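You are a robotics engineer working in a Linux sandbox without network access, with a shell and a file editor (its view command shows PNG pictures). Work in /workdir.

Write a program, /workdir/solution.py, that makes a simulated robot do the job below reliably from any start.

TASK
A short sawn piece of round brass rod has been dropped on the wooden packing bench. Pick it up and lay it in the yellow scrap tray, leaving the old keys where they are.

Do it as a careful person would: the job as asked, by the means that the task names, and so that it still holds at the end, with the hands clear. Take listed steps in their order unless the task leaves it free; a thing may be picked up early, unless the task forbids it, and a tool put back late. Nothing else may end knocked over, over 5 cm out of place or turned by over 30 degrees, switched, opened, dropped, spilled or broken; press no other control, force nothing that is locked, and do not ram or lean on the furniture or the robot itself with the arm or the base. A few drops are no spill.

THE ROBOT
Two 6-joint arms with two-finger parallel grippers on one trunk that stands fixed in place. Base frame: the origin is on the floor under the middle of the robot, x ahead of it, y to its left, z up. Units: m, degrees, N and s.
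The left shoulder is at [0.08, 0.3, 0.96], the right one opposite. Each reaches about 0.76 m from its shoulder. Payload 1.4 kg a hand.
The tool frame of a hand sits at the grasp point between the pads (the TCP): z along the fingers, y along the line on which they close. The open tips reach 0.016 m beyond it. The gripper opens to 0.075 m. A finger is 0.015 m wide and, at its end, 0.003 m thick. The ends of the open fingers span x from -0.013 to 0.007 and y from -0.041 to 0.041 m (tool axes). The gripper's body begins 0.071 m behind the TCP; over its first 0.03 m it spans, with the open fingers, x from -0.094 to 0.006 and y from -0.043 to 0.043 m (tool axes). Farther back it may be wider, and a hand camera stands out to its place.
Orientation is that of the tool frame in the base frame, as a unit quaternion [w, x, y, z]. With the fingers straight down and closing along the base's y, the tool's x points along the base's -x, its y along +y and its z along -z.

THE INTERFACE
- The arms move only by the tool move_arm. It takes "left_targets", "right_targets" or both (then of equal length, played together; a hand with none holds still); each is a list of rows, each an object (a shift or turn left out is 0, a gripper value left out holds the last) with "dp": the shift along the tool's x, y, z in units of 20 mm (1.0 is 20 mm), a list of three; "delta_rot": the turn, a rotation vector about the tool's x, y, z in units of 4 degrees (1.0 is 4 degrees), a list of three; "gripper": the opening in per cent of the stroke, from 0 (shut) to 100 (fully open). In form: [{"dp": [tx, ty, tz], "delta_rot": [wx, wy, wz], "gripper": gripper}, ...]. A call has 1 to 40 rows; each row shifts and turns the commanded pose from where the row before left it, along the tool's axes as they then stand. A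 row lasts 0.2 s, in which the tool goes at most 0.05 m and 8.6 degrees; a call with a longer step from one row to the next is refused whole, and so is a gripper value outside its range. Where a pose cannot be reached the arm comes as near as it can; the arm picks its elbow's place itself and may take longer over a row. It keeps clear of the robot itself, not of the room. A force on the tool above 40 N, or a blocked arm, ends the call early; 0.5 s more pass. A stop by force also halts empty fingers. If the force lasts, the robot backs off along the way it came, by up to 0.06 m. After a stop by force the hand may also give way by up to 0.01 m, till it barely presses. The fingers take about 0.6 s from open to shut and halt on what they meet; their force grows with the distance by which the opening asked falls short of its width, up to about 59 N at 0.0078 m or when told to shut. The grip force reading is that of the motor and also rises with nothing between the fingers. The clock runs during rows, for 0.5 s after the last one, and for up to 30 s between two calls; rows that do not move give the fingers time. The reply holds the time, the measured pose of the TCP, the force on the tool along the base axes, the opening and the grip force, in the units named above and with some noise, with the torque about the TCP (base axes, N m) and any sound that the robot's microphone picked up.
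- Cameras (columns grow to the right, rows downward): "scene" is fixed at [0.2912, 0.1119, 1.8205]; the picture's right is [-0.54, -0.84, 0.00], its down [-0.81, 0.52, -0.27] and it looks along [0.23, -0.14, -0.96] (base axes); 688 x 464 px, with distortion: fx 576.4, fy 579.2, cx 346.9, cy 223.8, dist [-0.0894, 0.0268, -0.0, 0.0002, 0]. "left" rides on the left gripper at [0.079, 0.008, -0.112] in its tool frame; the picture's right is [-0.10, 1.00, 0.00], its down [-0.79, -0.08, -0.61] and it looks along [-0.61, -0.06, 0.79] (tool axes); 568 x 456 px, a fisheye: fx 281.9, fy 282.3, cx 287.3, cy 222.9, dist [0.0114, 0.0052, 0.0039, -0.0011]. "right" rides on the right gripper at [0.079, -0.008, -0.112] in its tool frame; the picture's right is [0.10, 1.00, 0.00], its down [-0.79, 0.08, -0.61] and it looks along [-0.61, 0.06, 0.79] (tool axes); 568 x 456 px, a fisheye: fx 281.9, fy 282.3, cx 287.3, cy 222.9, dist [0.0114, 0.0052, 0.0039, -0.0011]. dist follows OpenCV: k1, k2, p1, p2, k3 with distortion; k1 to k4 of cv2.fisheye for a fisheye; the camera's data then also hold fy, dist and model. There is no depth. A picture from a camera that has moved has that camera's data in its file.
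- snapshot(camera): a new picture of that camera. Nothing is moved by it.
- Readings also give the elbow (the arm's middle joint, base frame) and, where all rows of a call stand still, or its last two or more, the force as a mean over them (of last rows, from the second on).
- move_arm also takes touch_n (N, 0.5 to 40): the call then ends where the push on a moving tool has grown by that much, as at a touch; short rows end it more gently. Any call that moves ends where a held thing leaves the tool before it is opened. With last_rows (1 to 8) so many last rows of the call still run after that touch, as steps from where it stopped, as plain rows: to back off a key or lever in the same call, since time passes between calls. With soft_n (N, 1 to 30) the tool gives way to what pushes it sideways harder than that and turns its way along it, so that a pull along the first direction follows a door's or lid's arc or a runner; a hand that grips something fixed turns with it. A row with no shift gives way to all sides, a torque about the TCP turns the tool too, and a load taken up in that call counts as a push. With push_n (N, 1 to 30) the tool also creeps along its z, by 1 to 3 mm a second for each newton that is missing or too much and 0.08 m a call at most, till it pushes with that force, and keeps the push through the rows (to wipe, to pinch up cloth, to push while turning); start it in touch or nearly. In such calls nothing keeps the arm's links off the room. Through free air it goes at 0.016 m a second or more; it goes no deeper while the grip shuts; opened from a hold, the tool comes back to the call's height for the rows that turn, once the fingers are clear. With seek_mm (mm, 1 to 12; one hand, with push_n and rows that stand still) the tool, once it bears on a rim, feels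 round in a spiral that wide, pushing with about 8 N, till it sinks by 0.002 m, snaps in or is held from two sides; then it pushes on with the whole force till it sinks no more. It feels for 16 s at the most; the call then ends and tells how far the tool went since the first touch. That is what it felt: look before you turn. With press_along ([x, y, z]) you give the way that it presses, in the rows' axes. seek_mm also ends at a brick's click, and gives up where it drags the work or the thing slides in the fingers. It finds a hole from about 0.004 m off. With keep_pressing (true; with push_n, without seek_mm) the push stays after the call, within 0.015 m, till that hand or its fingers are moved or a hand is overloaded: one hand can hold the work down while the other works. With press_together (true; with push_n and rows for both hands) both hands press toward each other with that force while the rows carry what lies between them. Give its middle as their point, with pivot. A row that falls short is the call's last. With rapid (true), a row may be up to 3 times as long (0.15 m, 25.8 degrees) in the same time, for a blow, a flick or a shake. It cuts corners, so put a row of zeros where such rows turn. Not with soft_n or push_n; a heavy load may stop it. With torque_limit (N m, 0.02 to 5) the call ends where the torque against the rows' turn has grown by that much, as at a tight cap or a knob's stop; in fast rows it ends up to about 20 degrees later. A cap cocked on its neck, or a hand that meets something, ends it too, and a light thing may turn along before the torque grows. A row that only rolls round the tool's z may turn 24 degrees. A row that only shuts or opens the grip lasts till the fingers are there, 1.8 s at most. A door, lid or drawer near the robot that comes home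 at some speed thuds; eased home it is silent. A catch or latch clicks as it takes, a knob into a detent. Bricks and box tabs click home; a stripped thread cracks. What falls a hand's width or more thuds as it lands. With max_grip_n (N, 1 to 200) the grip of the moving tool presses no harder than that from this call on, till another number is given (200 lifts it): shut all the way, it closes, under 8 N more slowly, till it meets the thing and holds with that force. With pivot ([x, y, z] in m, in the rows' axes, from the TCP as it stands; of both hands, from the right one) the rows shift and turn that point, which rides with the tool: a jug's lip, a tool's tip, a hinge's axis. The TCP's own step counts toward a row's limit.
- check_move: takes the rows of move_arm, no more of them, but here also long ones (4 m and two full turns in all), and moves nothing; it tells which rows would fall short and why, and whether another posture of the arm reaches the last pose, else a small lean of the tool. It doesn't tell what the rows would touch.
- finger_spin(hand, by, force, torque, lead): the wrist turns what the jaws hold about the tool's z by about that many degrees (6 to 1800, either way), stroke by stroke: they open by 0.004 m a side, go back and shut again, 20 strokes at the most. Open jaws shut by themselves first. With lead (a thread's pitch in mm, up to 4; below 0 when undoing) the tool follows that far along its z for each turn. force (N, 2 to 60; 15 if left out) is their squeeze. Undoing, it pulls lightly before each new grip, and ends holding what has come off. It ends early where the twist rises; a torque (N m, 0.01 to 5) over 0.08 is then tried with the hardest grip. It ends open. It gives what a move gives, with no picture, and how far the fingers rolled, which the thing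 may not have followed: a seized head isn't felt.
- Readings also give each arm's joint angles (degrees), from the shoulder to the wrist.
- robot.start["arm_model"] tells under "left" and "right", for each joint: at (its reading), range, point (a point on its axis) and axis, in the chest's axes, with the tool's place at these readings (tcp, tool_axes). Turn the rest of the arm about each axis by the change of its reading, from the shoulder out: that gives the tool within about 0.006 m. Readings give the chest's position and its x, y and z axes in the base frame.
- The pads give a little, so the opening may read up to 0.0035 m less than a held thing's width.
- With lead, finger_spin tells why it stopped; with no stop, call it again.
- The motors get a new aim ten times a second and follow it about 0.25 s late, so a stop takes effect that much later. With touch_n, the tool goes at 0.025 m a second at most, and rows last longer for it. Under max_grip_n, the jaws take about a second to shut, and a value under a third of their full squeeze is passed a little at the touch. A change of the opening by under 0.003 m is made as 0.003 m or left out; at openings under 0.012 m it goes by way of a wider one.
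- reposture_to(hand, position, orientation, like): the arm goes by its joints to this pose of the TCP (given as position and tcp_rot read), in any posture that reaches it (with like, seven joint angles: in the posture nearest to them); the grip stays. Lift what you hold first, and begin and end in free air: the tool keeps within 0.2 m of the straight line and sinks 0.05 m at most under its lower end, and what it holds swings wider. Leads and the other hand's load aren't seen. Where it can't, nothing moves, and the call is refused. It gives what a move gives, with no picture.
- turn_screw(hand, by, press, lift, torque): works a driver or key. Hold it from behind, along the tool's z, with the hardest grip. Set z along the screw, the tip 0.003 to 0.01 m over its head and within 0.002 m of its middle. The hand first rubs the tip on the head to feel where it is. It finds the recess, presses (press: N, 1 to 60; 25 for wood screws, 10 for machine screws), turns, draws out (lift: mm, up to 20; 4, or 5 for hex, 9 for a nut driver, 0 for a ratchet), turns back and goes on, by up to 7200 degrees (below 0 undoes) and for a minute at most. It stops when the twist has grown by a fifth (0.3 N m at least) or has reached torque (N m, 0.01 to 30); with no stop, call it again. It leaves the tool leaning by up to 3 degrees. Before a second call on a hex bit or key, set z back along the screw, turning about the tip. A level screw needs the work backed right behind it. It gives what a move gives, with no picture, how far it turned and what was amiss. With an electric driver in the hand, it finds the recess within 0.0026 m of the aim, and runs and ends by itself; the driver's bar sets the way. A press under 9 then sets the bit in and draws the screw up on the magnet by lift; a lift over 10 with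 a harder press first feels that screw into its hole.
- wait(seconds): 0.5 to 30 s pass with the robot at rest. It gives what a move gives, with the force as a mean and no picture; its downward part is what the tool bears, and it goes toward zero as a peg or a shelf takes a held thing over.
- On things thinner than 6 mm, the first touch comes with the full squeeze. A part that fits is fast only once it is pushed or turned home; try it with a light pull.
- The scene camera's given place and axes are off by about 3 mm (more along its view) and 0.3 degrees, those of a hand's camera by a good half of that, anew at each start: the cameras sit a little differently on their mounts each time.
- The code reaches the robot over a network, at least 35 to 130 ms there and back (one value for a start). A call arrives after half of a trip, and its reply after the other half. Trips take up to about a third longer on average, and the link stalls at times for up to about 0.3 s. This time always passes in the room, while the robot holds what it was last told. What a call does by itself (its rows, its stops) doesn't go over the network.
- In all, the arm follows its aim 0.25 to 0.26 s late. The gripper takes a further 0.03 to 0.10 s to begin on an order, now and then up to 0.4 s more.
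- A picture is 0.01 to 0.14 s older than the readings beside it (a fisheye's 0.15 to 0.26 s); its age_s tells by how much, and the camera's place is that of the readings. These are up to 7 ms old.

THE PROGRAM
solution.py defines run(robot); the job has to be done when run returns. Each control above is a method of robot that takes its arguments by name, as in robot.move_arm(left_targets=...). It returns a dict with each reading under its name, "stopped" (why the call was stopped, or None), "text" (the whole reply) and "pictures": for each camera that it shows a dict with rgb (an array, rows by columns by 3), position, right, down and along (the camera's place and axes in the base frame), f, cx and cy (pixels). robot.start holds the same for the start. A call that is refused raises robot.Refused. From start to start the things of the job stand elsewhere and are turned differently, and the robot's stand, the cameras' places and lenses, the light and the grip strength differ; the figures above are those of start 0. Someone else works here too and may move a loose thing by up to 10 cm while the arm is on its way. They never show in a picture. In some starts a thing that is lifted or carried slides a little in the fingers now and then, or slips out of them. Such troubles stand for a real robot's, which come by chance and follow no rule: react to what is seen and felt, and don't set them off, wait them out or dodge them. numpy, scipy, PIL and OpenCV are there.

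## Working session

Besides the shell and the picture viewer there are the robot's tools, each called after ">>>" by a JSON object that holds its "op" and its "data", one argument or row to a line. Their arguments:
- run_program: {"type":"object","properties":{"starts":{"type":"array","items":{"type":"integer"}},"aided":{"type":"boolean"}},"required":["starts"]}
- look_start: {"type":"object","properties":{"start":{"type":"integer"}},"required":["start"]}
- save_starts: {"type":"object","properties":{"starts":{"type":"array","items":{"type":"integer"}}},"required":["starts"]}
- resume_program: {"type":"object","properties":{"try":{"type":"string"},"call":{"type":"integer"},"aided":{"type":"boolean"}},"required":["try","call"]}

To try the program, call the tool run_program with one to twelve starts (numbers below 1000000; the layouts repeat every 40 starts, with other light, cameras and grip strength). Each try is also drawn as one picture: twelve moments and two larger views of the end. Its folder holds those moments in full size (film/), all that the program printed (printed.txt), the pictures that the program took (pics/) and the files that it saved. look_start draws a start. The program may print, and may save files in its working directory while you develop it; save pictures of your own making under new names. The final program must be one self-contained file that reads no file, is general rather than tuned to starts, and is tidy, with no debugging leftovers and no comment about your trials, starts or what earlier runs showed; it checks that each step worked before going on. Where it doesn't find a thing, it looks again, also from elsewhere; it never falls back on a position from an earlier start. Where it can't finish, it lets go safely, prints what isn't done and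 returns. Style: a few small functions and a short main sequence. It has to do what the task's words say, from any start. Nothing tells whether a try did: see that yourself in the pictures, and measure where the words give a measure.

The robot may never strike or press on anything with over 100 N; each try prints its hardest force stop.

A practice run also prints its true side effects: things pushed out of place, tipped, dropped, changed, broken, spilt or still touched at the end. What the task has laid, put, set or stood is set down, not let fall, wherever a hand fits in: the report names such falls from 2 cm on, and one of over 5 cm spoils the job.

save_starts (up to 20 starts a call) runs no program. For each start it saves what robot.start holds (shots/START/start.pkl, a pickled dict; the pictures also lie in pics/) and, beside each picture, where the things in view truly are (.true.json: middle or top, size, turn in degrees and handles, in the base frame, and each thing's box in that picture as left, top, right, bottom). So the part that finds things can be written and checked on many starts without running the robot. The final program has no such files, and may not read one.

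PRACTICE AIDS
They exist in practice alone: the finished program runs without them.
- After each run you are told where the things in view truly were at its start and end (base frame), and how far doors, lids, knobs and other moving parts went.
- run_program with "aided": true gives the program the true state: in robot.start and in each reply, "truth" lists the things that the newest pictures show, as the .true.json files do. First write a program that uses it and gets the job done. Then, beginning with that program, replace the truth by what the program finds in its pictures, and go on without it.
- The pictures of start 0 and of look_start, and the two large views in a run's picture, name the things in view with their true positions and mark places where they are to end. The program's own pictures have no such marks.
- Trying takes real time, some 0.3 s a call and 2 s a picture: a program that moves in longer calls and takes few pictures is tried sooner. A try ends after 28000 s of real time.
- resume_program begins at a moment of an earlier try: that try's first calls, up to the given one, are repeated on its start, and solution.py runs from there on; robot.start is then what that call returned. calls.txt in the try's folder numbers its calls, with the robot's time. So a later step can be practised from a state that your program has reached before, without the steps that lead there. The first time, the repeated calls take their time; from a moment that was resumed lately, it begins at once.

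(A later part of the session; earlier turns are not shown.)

```bash
cd /workdir && cat dev/spy.py && wc -l dev/main.py && cat dev/main.py | head -420
```

```text
import pickle
np.set_printoptions(precision=4, suppress=True, linewidth=200)
class Spy:
    def __init__(s, robot):
        s.robot, s.start, s.Refused, s.log, s.last = robot, robot.start, robot.Refused, [], robot.start
    def tr(s, r):
        o = ''
        for t in r.get('truth') or []:
            if t['name'] == 'plug follower': o += ' ROD %s y%s t%s' % (t['centre'], t['yaw'], t['tilt'])
            if t['name'] == 'brass scrap tray' and 'centre' in t and (t['centre'], t['yaw']) != getattr(s, 'tray', None): s.tray = (t['centre'], t['yaw']); o += ' TRAY %s y%s' % (t['centre'][:2], t['yaw'])
        return o
    def move_arm(s, **k):
        import sys
        r = s.last = s.robot.move_arm(**k)
        f = sys._getframe(1); hand = f.f_locals['self']; h = hand.name
        who = f.f_back.f_back.f_code.co_name + '.' + f.f_back.f_code.co_name
        e = np.round((np.array(r[h + '_position']) - hand.aim[0]) * 1e3)
        print('%5.1f %s %-22s %s e%s F%s w%.4f %s%s' % (r['t'], h[0], who, r[h + '_position'], e, np.round(r[h + '_wrist_force']), r[h + '_gripper_width'], r['stopped'] or '', s.tr(r)))
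        if r['stopped'] or 'sound' in r['text'].lower() or 'thud' in r['text']: print('      TEXT', r['text'][:300].replace('\n', ' / '), '...', r['text'][-200:].replace('\n', ' / '))
        return r
    def snapshot(s, camera):
        import sys
        r = s.robot.snapshot(camera=camera)
        f = sys._getframe(2)
        s.log.append((f.f_code.co_name, camera, r, s.last)); print('      snap', len(s.log) - 1, camera, s.tr(r))
        return r
    def __getattr__(s, n): return getattr(s.robot, n)
_run = run
def run(robot):
    s = Spy(robot)
    try: _run(s)
    finally: pickle.dump(s.log, open('log.pkl', 'wb')); print('.\n' * 1000)
517 dev/main.py
"""Pick the brass rod off the bench and lay it in the yellow scrap tray.

Each round looks at the bench and does one thing: it carries the rod to the tray, or to
a clear spot where the other arm can take over, or draws it nearer if it is out of reach.

A pose is [x, y, z, heading, tilt, lean] in m and degrees. The fingers close across the
heading; tilt swings their tips toward the heading, lean swings them to its left.
"""
from collections import namedtuple

import cv2
import numpy as np
from scipy.spatial.transform import Rotation

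BENCH = 0.88                    # height of the bench top
ROD_LENGTH, ROD_RADIUS = 0.08, 0.006
TRAY_SIZE, TRAY_RIM = np.array([0.15, 0.11]), 0.03
STROKE = 0.075                  # the gripper's full opening
STRAIGHT_ARM = 0.516            # shoulder to wrist
UP = np.array([0, 0, 1.0, 0, 0, 0])
FINGERS_DOWN = np.diag([-1.0, 1.0, -1.0])
CELL = 0.002                    # pictures are laid flat on a grid of this pitch
GRID = np.stack(np.meshgrid(np.arange(0.15, 0.95, CELL), np.arange(-0.8, 0.8, CELL), indexing="ij"), -1)

Thing = namedtuple("Thing", "xy heading")
Scene = namedtuple("Scene", "rod tray room")
Grip = namedtuple("Grip", "cost hand pose offset opening")


class Setback(Exception):
    """A step did not work; the next round begins with a new look."""


# ---------------------------------------------------------------- geometry

def direction(degrees):
    return np.stack([np.cos(np.radians(degrees)), np.sin(np.radians(degrees))], -1)


def bearing(vector):
    return np.degrees(np.arctan2(vector[..., 1], vector[..., 0]))


def length(vector):
    return np.linalg.norm(vector, axis=-1)


def line_angle(degrees):
    """The same line's angle within -90 to 90 degrees."""
    return (degrees + 90) % 180 - 90


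def beyond_outline(tray, xy):
    """How far points lie outside the tray's wall; below 0 inside it."""
    local = (xy - tray.xy) @ direction(tray.heading + np.array([0, 90])).T
    over = abs(local) - TRAY_SIZE / 2
    return np.maximum(over[..., 0], over[..., 1])


def orientation(pose):
    angles = pose[..., [3, 5, 4]] * [1, 1, -1]
    return Rotation.from_euler("ZXY", angles, degrees=True).as_matrix() @ FINGERS_DOWN


def combinations(*values):
    return [column.ravel() for column in np.meshgrid(*values, indexing="ij")]


# ---------------------------------------------------------------- seeing

def top_view(picture, height):
    """The picture laid flat at a height over the bench; NaN where it shows nothing."""
    points = np.dstack([GRID, np.full(GRID.shape[:2], BENCH + height)]) - picture["position"]
    x, y, z = (points @ picture[axis] for axis in ("right", "down", "along"))
    k, off_axis = picture["dist"], np.hypot(x, y) + 1e-9
    if picture["model"] == "fisheye":
        angle = np.arctan2(off_axis, z)
        radius = angle * np.polyval([k[3], k[2], k[1], k[0], 1], angle ** 2)
    else:
        slope = off_axis / z
        radius = slope * np.polyval([k[4], k[1], k[0], 1], slope ** 2)
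    column = picture["cx"] + picture["f"] * radius * x / off_axis
    row = picture["cy"] + picture["fy"] * radius * y / off_axis
    rgb = cv2.GaussianBlur(np.float32(picture["rgb"]), (0, 0), 0.7)
    return cv2.remap(rgb, np.float32(column), np.float32(row), cv2.INTER_LINEAR, borderValue=(np.nan,) * 3)


def yellowness(picture, height, focus=None):
    """Map of how much yellower than the bench's wood each place is, whatever the light."""
    red, green, blue = np.log(top_view(picture, height) + 8).transpose(2, 0, 1)
    if focus is None:
        sample = (abs(length(GRID) - 0.7) < 0.15) & (abs(bearing(GRID)) < 50)
    else:
        sample = length(GRID - focus) < 0.1
    low, high = np.nanpercentile((red - blue)[sample], [45, 75])
    wood = sample & (red - blue >= low) & (red - blue <= high)
    return green - blue - np.median((green - blue)[wood])


def standing_out(picture, height, reach):
    """Map of how much each place differs from its surroundings, in any colour."""
    shades = np.uint8(45 * np.log(np.nan_to_num(top_view(picture, height)) + 8))
    return cv2.absdiff(shades, cv2.medianBlur(shades, 2 * round(reach / CELL) + 1)).max(-1) / np.float32(45)


def shifted(image, offset):
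    """A map's value at every place plus an offset."""
    return np.roll(image, tuple(-np.round(offset / CELL).astype(int)), (0, 1))


def find_bar(contrast, allowed, span=ROD_LENGTH, headings=range(0, 180, 5)):
    """The rod-wide ridge that stands out over the whole span (a key is too short), or None."""
    levelled = np.clip(np.nan_to_num(contrast), -0.02, 0.15)
    without_glints = cv2.morphologyEx(levelled, cv2.MORPH_CLOSE, np.ones((3, 3)))
    smooth = cv2.GaussianBlur(without_glints, (0, 0), 1)
    best, best_score = None, 0.045
    for heading in headings:
        along, aside = direction(heading), 0.013 * direction(heading + 90)
        ridge = smooth - np.maximum(shifted(smooth, aside), shifted(smooth, -aside))
        piece = sum(shifted(ridge, step * along) for step in (-0.003, 0, 0.003)) / 3
        pieces = [shifted(piece, step * span * along) for step in np.linspace(-0.41, 0.41, 5)]
        score = np.min(pieces, 0) * allowed
        if score.max() > best_score:
            peak = GRID.reshape(-1, 2)[score.argmax()]
            crest = (score > 0.7 * score.max()) & (length(GRID - peak) < span / 2)
            best, best_score = Thing(GRID[crest].mean(0), heading), score.max()
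    find_bar.score = best_score
    return best


def find_tray(picture, last=None):
    """The yellow patch with the tray's outline. Given its last place, a hand may hide most of it."""
    yellow = yellowness(picture, TRAY_RIM / 2)
    evidence = np.float32(yellow > 0.22) - np.float32(abs(yellow) < 0.08)
    spill = np.float32((yellow > 0.22) | np.isnan(yellow))
    window = GRID[:121, :121] - GRID[60, 60]
    best, best_score = None, 0.72 if last is None else -0.1
    for heading in range(0, 180, 3):
        outside = beyond_outline(Thing(0, heading), window)
        inside, around = np.float32(outside < 0.002), np.float32(abs(outside - 0.016) < 0.01)
        score = (cv2.filter2D(evidence, -1, inside) - 2 * cv2.filter2D(spill, -1, around)) / inside.sum()
        if last is not None:
            shift = length(GRID - last.xy)
            score = score - 0.002 * abs(line_angle(heading - last.heading)) - 1.5 * shift - (shift > 0.15)
        if score.max() > best_score:
            best, best_score = Thing(GRID.reshape(-1, 2)[score.argmax()], heading), score.max()
    find_tray.score = best_score
    return best


def find_on_bench(picture, tray):
    """The rod outside the tray, where it shows as a yellowish bar away from the large yellow things."""
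    yellow = yellowness(picture, ROD_RADIUS)
    large = cv2.morphologyEx(np.uint8(yellow > 0.2), cv2.MORPH_OPEN, np.ones((15, 15)))
    return find_bar(yellow, (cv2.dilate(large, np.ones((5, 5))) == 0) & (beyond_outline(tray, GRID) > 0.004))


def find_in_tray(picture, tray):
    """The rod within the rim, where it is the only thing on a smooth floor."""
    outside = beyond_outline(tray, GRID)
    return find_bar(standing_out(picture, TRAY_RIM, 0.016) * (outside < -0.007), outside < -0.01, 0.06)


def bare_room(picture):
    """Map of the distance to the nearest thing that is not bare bench."""
    yellow = cv2.medianBlur(np.nan_to_num(yellowness(picture, 0), nan=-1), 5)
    return cv2.distanceTransform(np.uint8((yellow > -0.15) & (yellow < 0.1)), cv2.DIST_L2, 3) * CELL


# ---------------------------------------------------------------- planning

def stretch(shoulder, pose):
    """The distance from shoulder to wrist, and whether the wrist's joints are within their ranges."""
    axes = orientation(pose)
    x, y, z = axes[..., 0], axes[..., 1], axes[..., 2]
    joint = pose[..., :3] - 0.1663 * z - 0.044 * x - [*shoulder, 0.96]
    outward = joint[..., :2] / length(joint[..., :2])[..., None]
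    pitch = np.arctan2(-z[..., 2], (z[..., :2] * outward).sum(-1))
    yaw_axis = np.concatenate([outward * np.sin(pitch)[..., None], np.cos(pitch)[..., None]], -1)
    roll = np.degrees(np.arctan2((y * yaw_axis).sum(-1), -(x * yaw_axis).sum(-1)))
    distance = np.hypot(length(joint[..., :2]) - 0.02 - 0.074 * np.cos(pitch), joint[..., 2] + 0.074 * np.sin(pitch))
    return distance, (abs(roll) < 110) & (np.degrees(pitch) < 98) & (distance > 0.3)


def touching(xy, heading, tilt, lean):
    """Poses with the fingertips on the bench and the axis of a rod at xy between them."""
    pose = np.column_stack([xy, 0 * heading, heading, tilt, lean])
    axes = orientation(pose)
    height = abs(axes[:, 2]) @ [0.007, 0.0085, 0.016]
    pose[:, :3] += axes[:, :, 2] * ((height - ROD_RADIUS) / axes[:, 2, 2])[:, None]
    pose[:, 2] += BENCH + ROD_RADIUS
    return pose


def hand_points(pose, opening):
    """Points on the underside of the fingers (first), the gripper's body and the camera."""
    fingers = [(0.007, side * (opening / 2 + 0.003 + 0.025 * k), 0.016 - 0.072 * k)
               for k in np.linspace(0, 1, 7) for side in (-1, 1)]
    body = [(x, y, -0.071) for x in (-0.094, 0.006) for y in (-0.043, 0.043)]
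    camera = [(x, y, z) for x, z in ((0.05, -0.1), (0.091, -0.103), (0.104, -0.119)) for y in (-0.02, 0.02)]
    points = np.array(fingers + [(0, 0, 0.016)] + body + camera)
    return pose[:, None, :3] + points @ orientation(pose).transpose(0, 2, 1)


def over(value, allowance, scale):
    """A cost that grows once a value passes its allowance."""
    return (np.maximum(value - allowance, 0) / scale) ** 2


def pose_cost(hand, pose, opening, tray, limit=STRAIGHT_ARM - 0.008):
    """The cost of stretching the arm and of bringing the hand near the bench or the tray's wall."""
    distance, allowed = stretch(hand.shoulder, pose)
    points = hand_points(pose, opening)
    height = points[..., 2] - BENCH
    outside = beyond_outline(tray, points[..., :2])
    outside[:, -10:] = np.maximum(outside[:, -10:], 0)      # only the fingers may dip into the tray
    wall_gap = np.hypot(outside, np.maximum(height - TRAY_RIM, 0)).min(1)
    bench_gap = height[:, -10:].min(1)
    cost = over(distance, 0.49, 0.012) + over(-wall_gap, -0.025, 0.008) + over(-bench_gap, -0.04, 0.012)
    return np.where(allowed & (distance < limit) & (wall_gap > 0.004) & (bench_gap > 0.008), cost, np.inf)


def tray_goals(tray):
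    """Rows of x, y, heading and cost: ways for the rod to lie in the tray, best far from its walls."""
    along, across, turn = combinations(np.arange(-3, 4) * 0.01, np.arange(-2, 3) * 0.01, np.arange(-90, 90, 10))
    xy = tray.xy + np.column_stack([along, across]) @ direction(tray.heading + np.array([0, 90]))
    half = ROD_LENGTH / 2 * direction(tray.heading + turn)
    gap = -np.maximum(beyond_outline(tray, xy + half), beyond_outline(tray, xy - half))
    return np.column_stack([xy, tray.heading + turn, over(-gap, -0.037, 0.009)])[gap > 0.014]


def bench_goals(scene, taker):
    """The same for clear spots on the bench, best where the taker can pick the rod up with ease."""
    spots, room = GRID[::10, ::10].reshape(-1, 2), scene.room[::10, ::10].ravel()
    index, skew = combinations(np.flatnonzero(room > 0.05), np.arange(-45, 46, 15))
    xy = spots[index]
    away = xy - taker.shoulder
    cost = (5 + over(length(away), 0.54, 0.04) + over(-length(away), -0.45, 0.03) + (skew / 30) ** 2
            + over(-room[index], -0.08, 0.02) + over(length(xy - scene.rod.xy), 0, 0.4))
    return np.column_stack([xy, bearing(away) + skew, cost])[cost.argsort()[:400]]


def plan_laying(hand, tilt, offset, goals, tray):
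    """Cost and pose of the best way to lay a rod down whose middle lies an offset ahead of the fingers."""
    index, lean = combinations(np.arange(len(goals)), np.arange(-45, 46, 15))
    xy, heading, cost = goals[index, :2], goals[index, 2], goals[index, 3]
    outward = bearing(xy - hand.shoulder)
    heading = outward + line_angle(heading - outward)
    pose = touching(xy - offset * direction(heading), heading, tilt + 0 * lean, lean)
    cost = cost + (lean / 35) ** 2 + pose_cost(hand, pose, 0.02, tray)
    return cost.min(), pose[cost.argmin()]


def plan_grip(hand, tilt, offset, scene):
    """The best grip with this tilt and offset. The rod may lie askew: the closing fingers turn it."""
    rod = scene.rod
    turn, lean = combinations(np.arange(-90, 91, 5), np.arange(-20, 21, 4))
    heading = bearing(rod.xy - hand.shoulder) + turn
    skew = line_angle(heading - rod.heading)
    # A leaning hand sweeps the bench with its lower finger only, so the rod has to lie on that side.
    aside = 0.025 * np.sin(np.radians(lean))[:, None] * direction(heading + 90)
    pose = touching(rod.xy - offset * direction(heading - skew) + aside, heading, tilt + 0 * lean, lean)
    # The upper fingertip must still reach down beside the rod, which lies the wider the more it is askew.
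    width = 2 * ROD_RADIUS * (1 + abs(np.sin(np.radians(skew)))) / np.maximum(np.cos(np.radians(skew)), 0.1)
    upper_tip = (width + 0.003) * abs(np.sin(np.radians(lean)))
    grips = []
    for opening, penalty in ((0.07, 0), (0.045, 2), (0.03, 4)):
        cost = penalty + (upper_tip / 0.003) ** 2 + (skew * 0.07 / opening / 25) ** 2 + (offset / 0.015) ** 2
        cost = np.where((abs(skew) < 46) & (upper_tip < 0.0062), cost, np.inf) + pose_cost(hand, pose, opening, scene.tray)
        grips.append(Grip(cost.min(), hand, pose[cost.argmin()], offset, opening))
    return min(grips, key=lambda grip: grip.cost)


def all_goals(hands, scene):
    taker = min(hands, key=lambda hand: length(scene.tray.xy - hand.shoulder))
    in_tray, on_bench = tray_goals(scene.tray), bench_goals(scene, taker)
    on_bench[:, 3] += min(plan_laying(taker, tilt, 0.01, in_tray, scene.tray)[0] for tilt in (15, 30, 45))
    return np.vstack([in_tray, on_bench])


def choose_grip(hands, scene):
    """The grip that makes picking up and laying down easiest together, or None if the rod is too far."""
    goals = all_goals(hands, scene)
    grips = [plan_grip(hand, tilt, offset, scene)
             for hand in hands for tilt in (0, 10, 20, 30, 35, 40, 45) for offset in (0, 0.01, 0.02)]
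    return min((grip for grip in grips if grip.cost < 10), default=None,
               key=lambda grip: grip.cost + plan_laying(grip.hand, grip.pose[4], grip.offset, goals, scene.tray)[0])


def plan_drawing(hand, scene):
    """The best way to lay the shut fingers over the rod and draw it nearer: cost, pose and pull."""
    rod = scene.rod
    turn, tilt, lean, offset, overlap = combinations(
        np.arange(-100, 101, 10), [0, 15, 30, 45], np.arange(-66, 67, 3), [0, 0.02, 0.04], [0.012, 0.02, 0.03])
    outward = bearing(rod.xy - hand.shoulder)
    along = direction(outward + line_angle(rod.heading - outward))
    pose = np.column_stack([rod.xy - offset[:, None] * along, BENCH + 0.012 + 0 * turn, outward + turn, tilt, lean])
    fingers = orientation(pose)[:, :, 2]
    pose[:, :2] += overlap[:, None] * direction(bearing(fingers))
    pose[:, :3] -= 0.016 * fingers
    pull = np.clip(length(rod.xy - hand.shoulder) - 0.56, 0.06, 0.12) * np.array([*-direction(outward), 0, 0, 0, 0])
    cost = (pose_cost(hand, pose, 0, scene.tray, STRAIGHT_ARM - 0.002) + pose_cost(hand, pose + pull, 0, scene.tray)
            + (offset / 0.015) ** 2 + ((0.03 - overlap) / 0.006) ** 2 + (line_angle(bearing(fingers) - outward) / 15) ** 2)
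    return cost.min(), pose[cost.argmin()], pull


# ---------------------------------------------------------------- moving

class Hand:
    """One arm. It keeps track of the commanded pose, since rows are steps from that."""

    def __init__(self, robot, name):
        self.robot, self.name = robot, name
        self.shoulder = np.array([0.06, 0.3 if name == "left" else -0.3])
        self.reading = robot.start
        self.take_aim_from_reading()
        outward = bearing(self.pose[:2] - self.shoulder)
        self.rest = np.array([*self.shoulder + 0.26 * direction(outward), BENCH + 0.1, outward, 0, 0])

    def read(self, what):
        return np.array(self.reading[f"{self.name}_{what}"])

    def take_aim_from_reading(self):
        position, axes = self.read("position"), Rotation.from_quat(np.roll(self.read("tcp_rot"), -1)).as_matrix()
        heading, lean, tilt = Rotation.from_matrix(axes @ FINGERS_DOWN).as_euler("ZXY", degrees=True)
        self.aim, self.pose = (position, axes), np.array([*position, heading, -tilt, lean])

    def row_to(self, pose):
        """The row that takes the aim to a pose, drawn in where the arm would come too near straight."""
        excess = max(stretch(self.shoulder, pose)[0] - self.reach, 0)
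        position = pose[:3] - excess * np.append(direction(bearing(pose[:2] - self.shoulder)), 0)
        (last_position, last_axes), axes = self.aim, orientation(pose)
        self.aim, self.pose = (position, axes), pose
        return {"dp": (last_axes.T @ (position - last_position) / 0.02).tolist(),
                "delta_rot": (Rotation.from_matrix(last_axes.T @ axes).as_rotvec(degrees=True) / 4).tolist()}

    def send(self, rows):
        for first in range(0, len(rows), 40):
            self.reading = self.robot.move_arm(**{f"{self.name}_targets": rows[first:first + 40]})
            if self.reading["stopped"]:
                self.take_aim_from_reading()
                raise Setback(f"the {self.name} arm was stopped: {self.reading['stopped']}")

    def move(self, *poses, step=0.025, opening=None, reach=STRAIGHT_ARM - 0.008):
        rows, self.reach = [], reach
        for pose in poses:
            way = abs(pose - self.pose)
            count = int(max(length(way[:3]) / step, way[3:].sum() / 7)) + 1
            rows += [self.row_to(between) for between in np.linspace(self.pose, pose, count + 1)[1:]]
        if opening is not None:
            rows[0]["gripper"] = 100 * opening / STROKE
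        self.send(rows)

    def shut(self):
        """Shut gently. A leaning hand sinks meanwhile, so that its lower finger stays on the bench."""
        start, opening = self.pose, self.read("gripper_width")
        sink = (opening / 2 - ROD_RADIUS) * abs(self.aim[1][2, 1])
        rows = [dict(self.row_to(start - part * sink * UP), gripper=100 * (1 - part) * min(opening / STROKE, 1))
                for part in np.arange(1, 8) / 8]
        self.send(rows + [{"gripper": 0}, {}])

    def let_go(self):
        for _ in range(3):
            self.send([{"gripper": 100 * 0.028 / STROKE}])
            if self.read("gripper_width") > 0.024:
                return

    def sink(self, pose, depth, reach=STRAIGHT_ARM - 0.008):
        """Go down at a pose until the hand is that far below it or stops following; returns its height over it.

        The aim never runs far ahead of the hand, so the soft joints press with a few newtons only.
        """
        self.move(pose + 0.02 * UP, step=0.01, reach=reach)
        before = np.inf
        while -depth + 0.002 < (height := self.read("position")[2] - pose[2]) < before - 0.002:
            aim = max(height - 0.022, self.pose[2] - pose[2] - (height + depth) - 0.002)
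            self.move(pose + aim * UP, step=0.007, reach=reach)
            if aim == height - 0.022:
                before = height
        return height

    def rise(self, height):
        """Go up a little too far and back, which leaves the joints' friction no slack downward."""
        self.move(self.raised_to(height + 0.018), self.raised_to(height), step=0.012)

    def raised_to(self, height):
        return self.pose + (height - self.pose[2]) * UP

    def approach(self, pose, opening):
        """Travel above everything on the bench and come down to hover over a pose."""
        self.move(self.raised_to(self.rest[2]), pose + (self.rest[2] - pose[2]) * UP, pose + 0.05 * UP, opening=opening)

    def park(self):
        if not np.allclose(self.pose, self.rest):
            self.move(self.raised_to(self.rest[2]), self.rest)

    def check_hold(self):
        if not 0.007 < self.read("gripper_width") < 0.018:
            raise Setback(f"the rod is not in the {self.name} hand")

    def look(self, camera):
        return self.robot.snapshot(camera=camera)["pictures"][camera]


# ---------------------------------------------------------------- steps

def has_moved(before, after):
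    return length(after.xy - before.xy) > 0.012 or abs(line_angle(after.heading - before.heading)) > 12


def sideways_error(hand, rod):
    """How far to the side of its place the hand's camera sees the rod; None if it is not there.

    Only the bearing is used: the camera's tilt is too uncertain to judge distance by.
    """
    picture = hand.look(hand.name)
    eye = np.array(picture["position"][:2])
    distance, ahead = length(rod.xy - eye), bearing(rod.xy - eye)
    aside = (GRID - eye) @ direction(ahead + 90) * distance / length(GRID - eye)
    in_line = (abs(aside) < 0.035) & (abs((GRID - eye) @ direction(ahead) / distance - 1.25) < 0.7)
```

```bash
cd /workdir && sed -n 420,900p dev/main.py
```

```text
    in_line = (abs(aside) < 0.035) & (abs((GRID - eye) @ direction(ahead) / distance - 1.25) < 0.7)
    seen = find_bar(yellowness(picture, ROD_RADIUS, rod.xy), in_line, 0.055, rod.heading + np.arange(-20, 21, 5))
    if seen:
        return np.array([*distance * np.sin(np.radians(bearing(seen.xy - eye) - ahead)) * direction(ahead + 90), 0, 0, 0, 0])


def line_up(hand, pose, opening, scene, confirmed):
    """Hover over a pose, make sure that nothing has moved meanwhile, and return the corrected pose."""
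    hand.approach(pose, opening)
    error = sideways_error(hand, scene.rod)
    print("   sideways", error, find_bar.score, pose)
    picture = hand.look("scene")
    if has_moved(scene.tray, find_tray(picture, scene.tray) or scene.tray):
        raise Setback("the tray has moved")
    if not confirmed and (error is None or has_moved(scene.rod, find_on_bench(picture, scene.tray) or scene.rod)):
        raise Setback("the rod is no longer where it was")
    return pose if error is None else pose + error


def draw_nearer(hands, scene, confirmed):
    (cost, pose, pull), hand = min(((plan_drawing(hand, scene), hand) for hand in hands), key=lambda plan: plan[0][0])
    print("   draw", hand.name, cost, pose, pull, stretch(hand.shoulder, pose))
    if cost == np.inf:
        raise Setback("the rod is out of reach")
    pose = line_up(hand, pose, 0, scene, confirmed)
    hand.sink(pose, 0.025, STRAIGHT_ARM - 0.002)
    hand.move(hand.pose + pull, step=0.008, reach=STRAIGHT_ARM - 0.002)


def pick_up(grip, scene, confirmed):
    """Grip and lift the rod; returns how much higher than planned the bench was felt."""
    hand = grip.hand
    pose = line_up(hand, grip.pose + grip.opening / 2 * abs(np.sin(np.radians(grip.pose[5]))) * UP, grip.opening, scene, confirmed)
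    hand.move(pose + 0.045 * UP)
    hand.sink(pose, 0.025)
    hand.shut()
    hand.check_hold()
    felt = hand.read("position")[2] - grip.pose[2]
    hand.rise(grip.pose[2] + felt + 0.052)
    hand.check_hold()
    return felt


def lay_down(hands, grip, scene, felt):
    """Carry the rod low, follow the tray if it has moved, and let go only in touch with the ground."""
    hand = grip.hand
    for _ in range(3):
        cost, pose = plan_laying(hand, grip.pose[4], grip.offset, all_goals(hands, scene), scene.tray)
        print("   lay", cost, pose, "felt", felt, "rod", pose[:2] + grip.offset * direction(pose[3]), scene.tray)
        pose = (pose if cost < np.inf else grip.pose) + felt * UP
        hand.move(pose + 0.052 * UP, step=0.02)
        hand.check_hold()
        tray = find_tray(hand.look("scene"), scene.tray) or scene.tray
        print("   tray", tray, find_tray.score)
        if not has_moved(scene.tray, tray):
            break
        scene = scene._replace(tray=tray)
    print("   height", hand.sink(pose, 0))
    hand.let_go()
    hand.rise(pose[2] + 0.052)


def survey(hands):
    for hand in hands:
        hand.park()
    picture = hands[0].look("scene")
    tray = find_tray(picture)
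    rod = tray and (find_on_bench(picture, tray) or find_in_tray(picture, tray))
    print("   survey", rod, tray)
    if not rod:
        raise Setback("not found")
    return Scene(rod, tray, bare_room(picture))


def lies_in_tray(scene):
    ends = scene.rod.xy + np.outer([-0.5, 0.5], ROD_LENGTH * direction(scene.rod.heading))
    return beyond_outline(scene.tray, ends).max() < 0.004


def run(robot):
    hands = [Hand(robot, "left"), Hand(robot, "right")]
    last_rod = None
    for _ in range(6):
        try:
            scene = survey(hands)
            if lies_in_tray(scene):
                print("The rod lies in the yellow tray.")
                return
            confirmed, last_rod = last_rod and not has_moved(last_rod, scene.rod), scene.rod
            grip = choose_grip(hands, scene)
            if grip:
                print("   grip", grip.hand.name, round(grip.cost, 1), *grip[2:])
                lay_down(hands, grip, scene, pick_up(grip, scene, confirmed))
            else:
                draw_nearer(hands, scene, confirmed)
        except Setback as setback:
            print(f"Looking again: {setback}.")
    print("Not done")
```

```bash
cd /workdir && cat > dev/spy.py <<'EOF'


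import pickle, sys
np.set_printoptions(precision=4, suppress=True, linewidth=200)
_real_print = print
_lines = []
def print(*a):
    text = ' '.join(str(x) for x in a)
    _lines.append(text)
    if not text.startswith(' '): _real_print(text)
class Spy:
    def __init__(s, robot):
        s.robot, s.start, s.Refused, s.log, s.last = robot, robot.start, robot.Refused, [], robot.start
    def tr(s, r):
        o = ''
        for t in r.get('truth') or []:
            if t['name'] == 'plug follower': o += ' ROD %s y%s t%s' % (t['centre'], t['yaw'], t['tilt'])
            if t['name'] == 'brass scrap tray' and 'centre' in t and (t['centre'], t['yaw']) != getattr(s, 'tray', None): s.tray = (t['centre'], t['yaw']); o += ' TRAY %s y%s' % (t['centre'][:2], t['yaw'])
        return o
    def move_arm(s, **k):
        r = s.last = s.robot.move_arm(**k)
        f = sys._getframe(1); hand = f.f_locals['self']; h = hand.name
        who = f.f_back.f_back.f_code.co_name + '.' + f.f_back.f_code.co_name
        e = np.round((np.array(r[h + '_position']) - hand.aim[0]) * 1e3)
        print(' %5.1f %s %-22s %s e%s F%s w%.4f %s%s' % (r['t'], h[0], who, r[h + '_position'], e, np.round(r[h + '_wrist_force']), r[h + '_gripper_width'], r['stopped'] or '', s.tr(r)))
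        if r['stopped'] or 'sound' in r['text'].lower() or 'thud' in r['text']: print('      TEXT', r['text'][:300].replace('\n', ' / '), '...', r['text'][-200:].replace('\n', ' / '))
        return r
    def snapshot(s, camera):
        r = s.robot.snapshot(camera=camera)
        f = sys._getframe(2)
        s.log.append((f.f_code.co_name, camera, r, s.last)); print('      snap', len(s.log) - 1, camera, s.tr(r))
        return r
    def __getattr__(s, n): return getattr(s.robot, n)
_run = run
def run(robot):
    s = Spy(robot)
    try: _run(s)
    finally:
        pickle.dump(s.log, open('log.pkl', 'wb'))
        open('log.txt', 'w').write('\n'.join(_lines) + '\n')
EOF
ls runs; grep -v '^\.$' runs/010_start13/printed.txt | cut -c1-210
```

```text
003_start0
004_start0
005_start11
006_start5
007_start5
007_start6
008_start1
008_start5
009_start10
009_start14
009_start2
009_start9
010_start13
010_start17
010_start27
010_start29
010_start39
010_start9
  2.1 l park.move              [0.3205, 0.2989, 0.9788] e[ 1.  0. -1.] F[4. 0. 3.] w0.0750  ROD [0.743, 0.163, 0.886] y-169.0 t0 TRAY [0.646, -0.083] y-16.0
  4.3 r park.move              [0.3199, -0.2999, 0.978] e[-0. -0. -2.] F[6. 1. 2.] w0.0750  ROD [0.743, 0.163, 0.886] y-169.0 t0
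      snap 0 scene  ROD [0.743, 0.163, 0.886] y-169.0 t0
   survey Thing(xy=array([0.745 , 0.1593]), heading=10) Thing(xy=array([ 0.648, -0.09 ]), heading=165)
   draw left 3.0121540266530724 [  0.7429   0.1554   0.9021  88.3955   0.     -51.    ] [-0.1175  0.0241  0.      0.      0.      0.    ] (np.float64(0.49498681662173427), np.True_)
 12.7 l approach.move          [0.7428, 0.155, 0.9621] e[-0. -0. 10.] F[ 6. -1.  3.] w0.0000  ROD [0.743, 0.163, 0.886] y-169.0 t0
      snap 1 left  ROD [0.743, 0.163, 0.886] y-169.0 t0
   sideways [-0.0009  0.0012  0.      0.      0.      0.    ] 0.14158694 [  0.7429   0.1554   0.9021  88.3955   0.     -51.    ]
      snap 2 scene  ROD [0.743, 0.163, 0.886] y-169.0 t0
 16.2 l sink.move              [0.7416, 0.1562, 0.9284] e[-0. -0.  6.] F[ 8. -2.  2.] w0.0000  ROD [0.743, 0.163, 0.886] y-169.0 t0
 17.4 l sink.move              [0.7421, 0.1559, 0.9183] e[ 0. -1. 12.] F[-1.  0.  3.] w0.0000  ROD [0.743, 0.163, 0.886] y-169.0 t0
 18.4 l sink.move              [0.7428, 0.1574, 0.906] e[ 1.  1. 10.] F[ 8. -2.  2.] w0.0000  ROD [0.743, 0.163, 0.886] y-169.0 t0
 19.4 l sink.move              [0.7437, 0.157, 0.8976] e[ 2.  0. 14.] F[ 1. -0.  2.] w0.0000  ROD [0.743, 0.163, 0.886] y-169.0 t0
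 20.3 l sink.move              [0.7468, 0.1553, 0.8971] e[ 5. -1. 22.] F[-0.  1.  3.] w0.0000  ROD [0.744, 0.163, 0.886] y-169.0 t0
 24.1 l draw_nearer.move       [0.6387, 0.1772, 0.8954] e[14. -3. 20.] F[ 8. -2. -1.] w0.0000  ROD [0.678, 0.171, 0.886] y-176.0 t0
 29.6 l park.move              [0.3222, 0.2979, 0.9796] e[ 2. -1. -0.] F[ 6. -0.  2.] w0.0000  ROD [0.666, 0.172, 0.886] y-178.0 t0
      snap 3 scene  ROD [0.666, 0.172, 0.886] y-178.0 t0
   survey Thing(xy=array([0.6683, 0.1683]), heading=0) Thing(xy=array([ 0.648, -0.09 ]), heading=165)
   grip left 0.4 [ 0.6588  0.1677  0.8973 -2.2154 40.     -4.    ] 0 0.07
 36.4 l approach.move          [0.6544, 0.1707, 0.9586] e[1. 2. 9.] F[-4.  1.  1.] w0.0701  ROD [0.666, 0.172, 0.886] y-178.0 t0
      snap 4 left  ROD [0.666, 0.172, 0.886] y-178.0 t0
   sideways [0.0006 0.0045 0.     0.     0.     0.    ] 0.11714438 [ 0.6588  0.1677  0.8997 -2.2154 40.     -4.    ]
      snap 5 scene  ROD [0.666, 0.172, 0.886] y-178.0 t0
 39.2 l pick_up.move           [0.6563, 0.1725, 0.9512] e[-0. -0.  6.] F[ 3. -2.  2.] w0.0701  ROD [0.666, 0.172, 0.886] y-178.0 t0
 40.4 l sink.move              [0.6604, 0.1715, 0.9258] e[ 1. -1.  6.] F[ 3. -1.  2.] w0.0701  ROD [0.666, 0.172, 0.886] y-178.0 t0
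 41.5 l sink.move              [0.6612, 0.1718, 0.9121] e[ 2. -0.  8.] F[ 5. -2.  3.] w0.0701  ROD [0.666, 0.172, 0.886] y-178.0 t0
 42.6 l sink.move              [0.6612, 0.1713, 0.8983] e[ 2. -1.  8.] F[ 7. -2.  2.] w0.0701  ROD [0.666, 0.172, 0.886] y-178.0 t0
 43.5 l sink.move              [0.6615, 0.1716, 0.8953] e[ 2. -1. 19.] F[ 6. -3.  6.] w0.0699  ROD [0.666, 0.172, 0.886] y-178.0 t0
 44.2 l sink.move              [0.662, 0.1716, 0.8952] e[ 3. -1. 22.] F[ 3. -1.  7.] w0.0699  ROD [0.666, 0.172, 0.886] y-178.0 t0
 46.9 l pick_up.shut           [0.6645, 0.1733, 0.8923] e[ 5.  1. 21.] F[-6.  1.  3.] w0.0112  ROD [0.666, 0.172, 0.886] y178.0 t1
 49.4 l rise.move              [0.6542, 0.1749, 0.9365] e[-3.  2. -8.] F[-2.  1. -0.] w0.0112  ROD [0.655, 0.174, 0.929] y178.0 t4
   lay 10.042131641972496 [ 0.5415  0.0369  0.8968 19.7559 40.      0.    ] felt -0.005008337064164037 rod [0.5415 0.0369] Thing(xy=array([ 0.648, -0.09 ]), heading=165)
 51.8 l lay_down.move          [0.5406, 0.0375, 0.9452] e[-1.  1.  1.] F[-10.   8.  -4.] w0.0112  ROD [0.541, 0.035, 0.935] y-160.0 t4
      snap 6 scene  ROD [0.541, 0.035, 0.935] y-160.0 t4
   tray Thing(xy=array([ 0.648, -0.09 ]), heading=165) 0.6768389940261841
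 55.0 l sink.move              [0.5393, 0.0382, 0.9082] e[-2.  1. -4.] F[ 3. -2.  0.] w0.0112  ROD [0.54, 0.037, 0.897] y-160.0 t5
 56.1 l sink.move              [0.5436, 0.0366, 0.8983] e[ 2. -0.  5.] F[ 4. -2.  2.] w0.0112  ROD [0.545, 0.036, 0.888] y-160.0 t2
 57.1 l sink.move              [0.5461, 0.0372, 0.8961] e[ 5.  0. 11.] F[ 3. -3.  5.] w0.0112  ROD [0.547, 0.035, 0.886] y-160.0 t0
 57.8 l sink.move              [0.5474, 0.0355, 0.8959] e[ 6. -1. 18.] F[ 3. -2.  5.] w0.0112  ROD [0.549, 0.034, 0.886] y-160.0 t1
 58.5 l sink.move              [0.5488, 0.0355, 0.8957] e[ 7. -1. 22.] F[ 3. -4.  6.] w0.0112  ROD [0.55, 0.034, 0.886] y-160.0 t2
   height 0.00395211270645468
 59.5 l lay_down.let_go        [0.5505, 0.0322, 0.8963] e[ 9. -5. 22.] F[ 1. -3.  6.] w0.0281  ROD [0.55, 0.034, 0.886] y-160.0 t0
 62.0 l rise.move              [0.5424, 0.0372, 0.9458] e[1. 0. 2.] F[ 0. -2.  1.] w0.0281  ROD [0.55, 0.034, 0.886] y-160.0 t0
 65.8 l park.move              [0.3225, 0.2977, 0.9798] e[ 3. -1. -0.] F[-2. -0. -1.] w0.0281  ROD [0.55, 0.034, 0.886] y-160.0 t0
      snap 7 scene  ROD [0.55, 0.034, 0.886] y-160.0 t0
   survey Thing(xy=array([0.5515, 0.0303]), heading=20) Thing(xy=array([ 0.648, -0.09 ]), heading=165)
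   grip right 0.1 [ 0.543   0.0274  0.8968 18.9006 40.      0.    ] 0 0.07
 73.0 r approach.move          [0.5423, 0.0263, 0.9409] e[-1. -1. -6.] F[2. 1. 0.] w0.0699  ROD [0.595, 0.033, 0.886] y-161.0 t0
      snap 8 right  ROD [0.599, 0.033, 0.886] y-161.0 t0
   sideways [-0.0024  0.0061  0.      0.      0.      0.    ] 0.16318844 [ 0.543   0.0274  0.8968 18.9006 40.      0.    ]
      snap 9 scene  ROD [0.602, 0.033, 0.886] y-161.0 t0
 76.0 r pick_up.move           [0.5418, 0.0312, 0.94] e[ 1. -2. -2.] F[7. 4. 2.] w0.0699  ROD [0.639, 0.033, 0.886] y-161.0 t0
 77.3 r sink.move              [0.539, 0.0318, 0.908] e[-2. -2. -9.] F[-2. -2. -0.] w0.0699  ROD [0.639, 0.033, 0.886] y-161.0 t0
 78.9 r sink.move              [0.54, 0.0331, 0.9024] e[-1. -0. 16.] F[4. 2. 7.] w0.0697  ROD [0.639, 0.033, 0.886] y-161.0 t0
 79.6 r sink.move              [0.5405, 0.0329, 0.9019] e[-0. -1. 22.] F[ 3.  3. 10.] w0.0697  ROD [0.639, 0.033, 0.886] y-161.0 t0
 83.0 r pick_up.shut           [0.5418, 0.0407, 0.9009] e[ 1.  7. 21.] F[-1. -0.  4.] w0.0000  ROD [0.639, 0.033, 0.886] y-161.0 t0
Looking again: the rod is not in the right hand.
 87.6 r park.move              [0.3215, -0.3003, 0.9764] e[ 2. -0. -4.] F[6. 1. 2.] w0.0000  ROD [0.639, 0.033, 0.886] y-161.0 t0
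      snap 10 scene  ROD [0.639, 0.033, 0.886] y-161.0 t0
   survey Thing(xy=array([0.6385, 0.0291]), heading=20) Thing(xy=array([ 0.648, -0.09 ]), heading=165)
   grip left 7.0 [  0.6293   0.0215   0.8987  19.9082  40.     -20.    ] 0 0.045
 94.0 l approach.move          [0.622, 0.0265, 0.9642] e[-0.  1.  8.] F[ 5. -2.  3.] w0.0452  ROD [0.639, 0.033, 0.886] y-161.0 t0
      snap 11 left  ROD [0.639, 0.033, 0.886] y-161.0 t0
   sideways [-0.0012  0.006   0.      0.      0.      0.    ] 0.16213296 [  0.6293   0.0215   0.9063  19.9082  40.     -20.    ]
      snap 12 scene  ROD [0.639, 0.033, 0.886] y-161.0 t0
 96.9 l pick_up.move           [0.6256, 0.0282, 0.9585] e[-0. -0.  7.] F[-10.   4.  -2.] w0.0452  ROD [0.639, 0.033, 0.886] y-161.0 t0
 98.1 l sink.move              [0.6291, 0.0267, 0.9326] e[ 1. -1.  6.] F[-1. -1.  2.] w0.0452  ROD [0.639, 0.033, 0.886] y-161.0 t0
 99.2 l sink.move              [0.6286, 0.0265, 0.9151] e[ 0. -1.  5.] F[ 2. -2.  2.] w0.0452  ROD [0.639, 0.033, 0.886] y-161.0 t0
100.4 l sink.move              [0.6293, 0.0263, 0.9019] e[ 1. -1.  9.] F[ 2. -2.  4.] w0.0452  ROD [0.639, 0.033, 0.886] y-161.0 t0
101.3 l sink.move              [0.6299, 0.0258, 0.9018] e[ 2. -2. 22.] F[ 4. -3.  6.] w0.0452  ROD [0.639, 0.033, 0.886] y-161.0 t0
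104.5 l pick_up.shut           [0.634, 0.0239, 0.8959] e[ 6. -4. 21.] F[-0. -2.  3.] w0.0114  ROD [0.645, 0.022, 0.887] y-161.0 t5
107.0 l rise.move              [0.6252, 0.0286, 0.9455] e[-2.  1. -2.] F[-9.  5. -2.] w0.0114  ROD [0.635, 0.027, 0.935] y-160.0 t7
   lay 9.89163188912469 [ 0.5414  0.0172  0.8968 18.147  40.      0.    ] felt -0.0027528715994408204 rod [0.5414 0.0172] Thing(xy=array([ 0.648, -0.09 ]), heading=165)
108.7 l lay_down.move          [0.5417, 0.0165, 0.9334] e[  0.  -1. -13.] F[ 7. -5. -0.] w0.0114  ROD [0.551, 0.018, 0.917] y-161.0 t27
      snap 13 scene  ROD [0.551, 0.018, 0.917] y-161.0 t27
   tray Thing(xy=array([ 0.65, -0.09]), heading=165) 0.5872983546257019
112.0 l sink.move              [0.5403, 0.0169, 0.9036] e[ -1.  -0. -10.] F[ 7. -5.  0.] w0.0114  ROD [0.55, 0.019, 0.888] y-161.0 t28
113.2 l sink.move              [0.5416, 0.0171, 0.9026] e[ 0. -0.  0.] F[ 9. -8.  3.] w0.0114  ROD [0.551, 0.018, 0.888] y-161.0 t27
114.1 l sink.move              [0.5456, 0.015, 0.9013] e[ 4. -2.  9.] F[ 6. -5.  4.] w0.0114  ROD [0.556, 0.016, 0.888] y-161.0 t26
115.0 l sink.move              [0.548, 0.0142, 0.9006] e[ 7. -3. 18.] F[ 4. -4.  5.] w0.0114  ROD [0.558, 0.015, 0.888] y-161.0 t26
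115.9 l sink.move              [0.5488, 0.0147, 0.9004] e[ 7. -2. 22.] F[-2.  1.  5.] w0.0114  ROD [0.559, 0.015, 0.888] y-161.0 t26
   height 0.00639664724173139
116.8 l lay_down.let_go        [0.5468, 0.0155, 0.8967] e[ 5. -2. 18.] F[-1. -0.  4.] w0.0283  ROD [0.558, 0.019, 0.886] y-161.0 t1
119.4 l rise.move              [0.5432, 0.0184, 0.947] e[2. 1. 1.] F[ 6. -4.  2.] w0.0283  ROD [0.558, 0.019, 0.886] y-161.0 t1
123.5 l park.move              [0.3244, 0.2974, 0.9796] e[ 4. -1. -0.] F[ 1. -2.  1.] w0.0283  ROD [0.558, 0.019, 0.886] y-161.0 t1
      snap 14 scene  ROD [0.558, 0.019, 0.886] y-161.0 t1
   survey Thing(xy=array([0.559, 0.015]), heading=15) Thing(xy=array([ 0.648, -0.09 ]), heading=165)
   grip right 0.1 [ 0.5502  0.0131  0.8968 12.2627 40.      0.    ] 0 0.07
130.8 r approach.move          [0.5505, 0.012, 0.9417] e[ 0. -1. -5.] F[13.  8.  3.] w0.0701  ROD [0.558, 0.019, 0.886] y-161.0 t1
      snap 15 right  ROD [0.558, 0.019, 0.886] y-161.0 t1
   sideways [-0.0026  0.0092  0.      0.      0.      0.    ] 0.1484233 [ 0.5502  0.0131  0.8968 12.2627 40.      0.    ]
      snap 16 scene  ROD [0.558, 0.019, 0.886] y-161.0 t1
133.7 r pick_up.move           [0.5463, 0.02, 0.9416] e[-1. -2. -0.] F[-5. -4. -2.] w0.0701  ROD [0.558, 0.019, 0.886] y-161.0 t1
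134.9 r sink.move              [0.5466, 0.0215, 0.912] e[-1. -1. -5.] F[11.  7.  1.] w0.0701  ROD [0.558, 0.019, 0.886] y-161.0 t1
136.2 r sink.move              [0.5469, 0.022, 0.9019] e[-1. -0. 12.] F[5. 4. 7.] w0.0699  ROD [0.558, 0.019, 0.886] y-161.0 t1
137.2 r sink.move              [0.5468, 0.0221, 0.9014] e[-1. -0. 21.] F[4. 4. 8.] w0.0699  ROD [0.558, 0.019, 0.886] y-161.0 t1
139.7 r pick_up.shut           [0.5497, 0.0269, 0.9004] e[ 2.  5. 20.] F[-4. -4.  3.] w0.0112  ROD [0.557, 0.026, 0.886] y-167.0 t1
142.2 r rise.move              [0.5441, 0.0202, 0.9416] e[ -3.  -2. -11.] F[13. 10.  2.] w0.0112  ROD [0.55, 0.02, 0.925] y-167.0 t5
   lay 0.7523615955034568 [  0.6393  -0.0808   0.8984 -15.      40.      15.    ] felt 0.00364377564229057 rod [ 0.6393 -0.0808] Thing(xy=array([ 0.648, -0.09 ]), heading=165)
144.5 r lay_down.move          [0.6339, -0.0806, 0.9554] e[-4.  1.  1.] F[6. 3. 2.] w0.0112  ROD [0.64, -0.079, 0.94] y166.0 t13
      snap 17 scene  ROD [0.64, -0.079, 0.94] y166.0 t13
   tray Thing(xy=array([ 0.646, -0.09 ]), heading=165) 0.35637145352363586
147.8 r sink.move              [0.6342, -0.0808, 0.9082] e[ -5.  -0. -14.] F[11.  5.  1.] w0.0112  ROD [0.64, -0.08, 0.892] y166.0 t12
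148.7 r sink.move              [0.6371, -0.0803, 0.9062] e[-2.  0. -8.] F[2. 1. 1.] w0.0112  ROD [0.643, -0.079, 0.891] y166.0 t13
149.4 r sink.move              [0.6408, -0.079, 0.9062] e[ 1.  2. -1.] F[12.  6.  4.] w0.0112  ROD [0.647, -0.078, 0.891] y166.0 t13
150.2 r sink.move              [0.6441, -0.0778, 0.9058] e[5. 3. 4.] F[12.  5.  4.] w0.0112  ROD [0.65, -0.076, 0.891] y166.0 t14
150.9 r sink.move              [0.6467, -0.0769, 0.9058] e[ 7.  4. 10.] F[11.  6.  3.] w0.0112  ROD [0.653, -0.075, 0.891] y166.0 t14
151.7 r sink.move              [0.6472, -0.0767, 0.9053] e[ 8.  4. 15.] F[9. 4. 5.] w0.0112  ROD [0.654, -0.075, 0.891] y166.0 t15
152.4 r sink.move              [0.6493, -0.0759, 0.9051] e[10.  5. 20.] F[9. 5. 5.] w0.0112  ROD [0.656, -0.074, 0.891] y166.0 t15
153.2 r sink.move              [0.6493, -0.0757, 0.905] e[10.  5. 22.] F[9. 3. 5.] w0.0112  ROD [0.656, -0.074, 0.891] y166.0 t15
   height 0.0029709926161325395
153.9 r lay_down.let_go        [0.6524, -0.0739, 0.9073] e[13.  7. 24.] F[8. 4. 4.] w0.0281  ROD [0.657, -0.074, 0.889] y166.0 t0 TRAY [0.646, -0.084] y-16.0
156.4 r rise.move              [0.6361, -0.0809, 0.9647] e[-2.  0. 11.] F[-2. -0.  2.] w0.0281  ROD [0.655, -0.075, 0.889] y165.0 t1 TRAY [0.644, -0.085] y-17.0
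160.6 r park.move              [0.3214, -0.2975, 0.9793] e[ 1.  2. -1.] F[6. 0. 2.] w0.0281  ROD [0.655, -0.075, 0.889] y165.0 t1
      snap 18 scene  ROD [0.655, -0.075, 0.889] y165.0 t1
   survey Thing(xy=array([ 0.6473, -0.0768]), heading=165) Thing(xy=array([ 0.646, -0.092]), heading=162)
The rod lies in the yellow tray.
```

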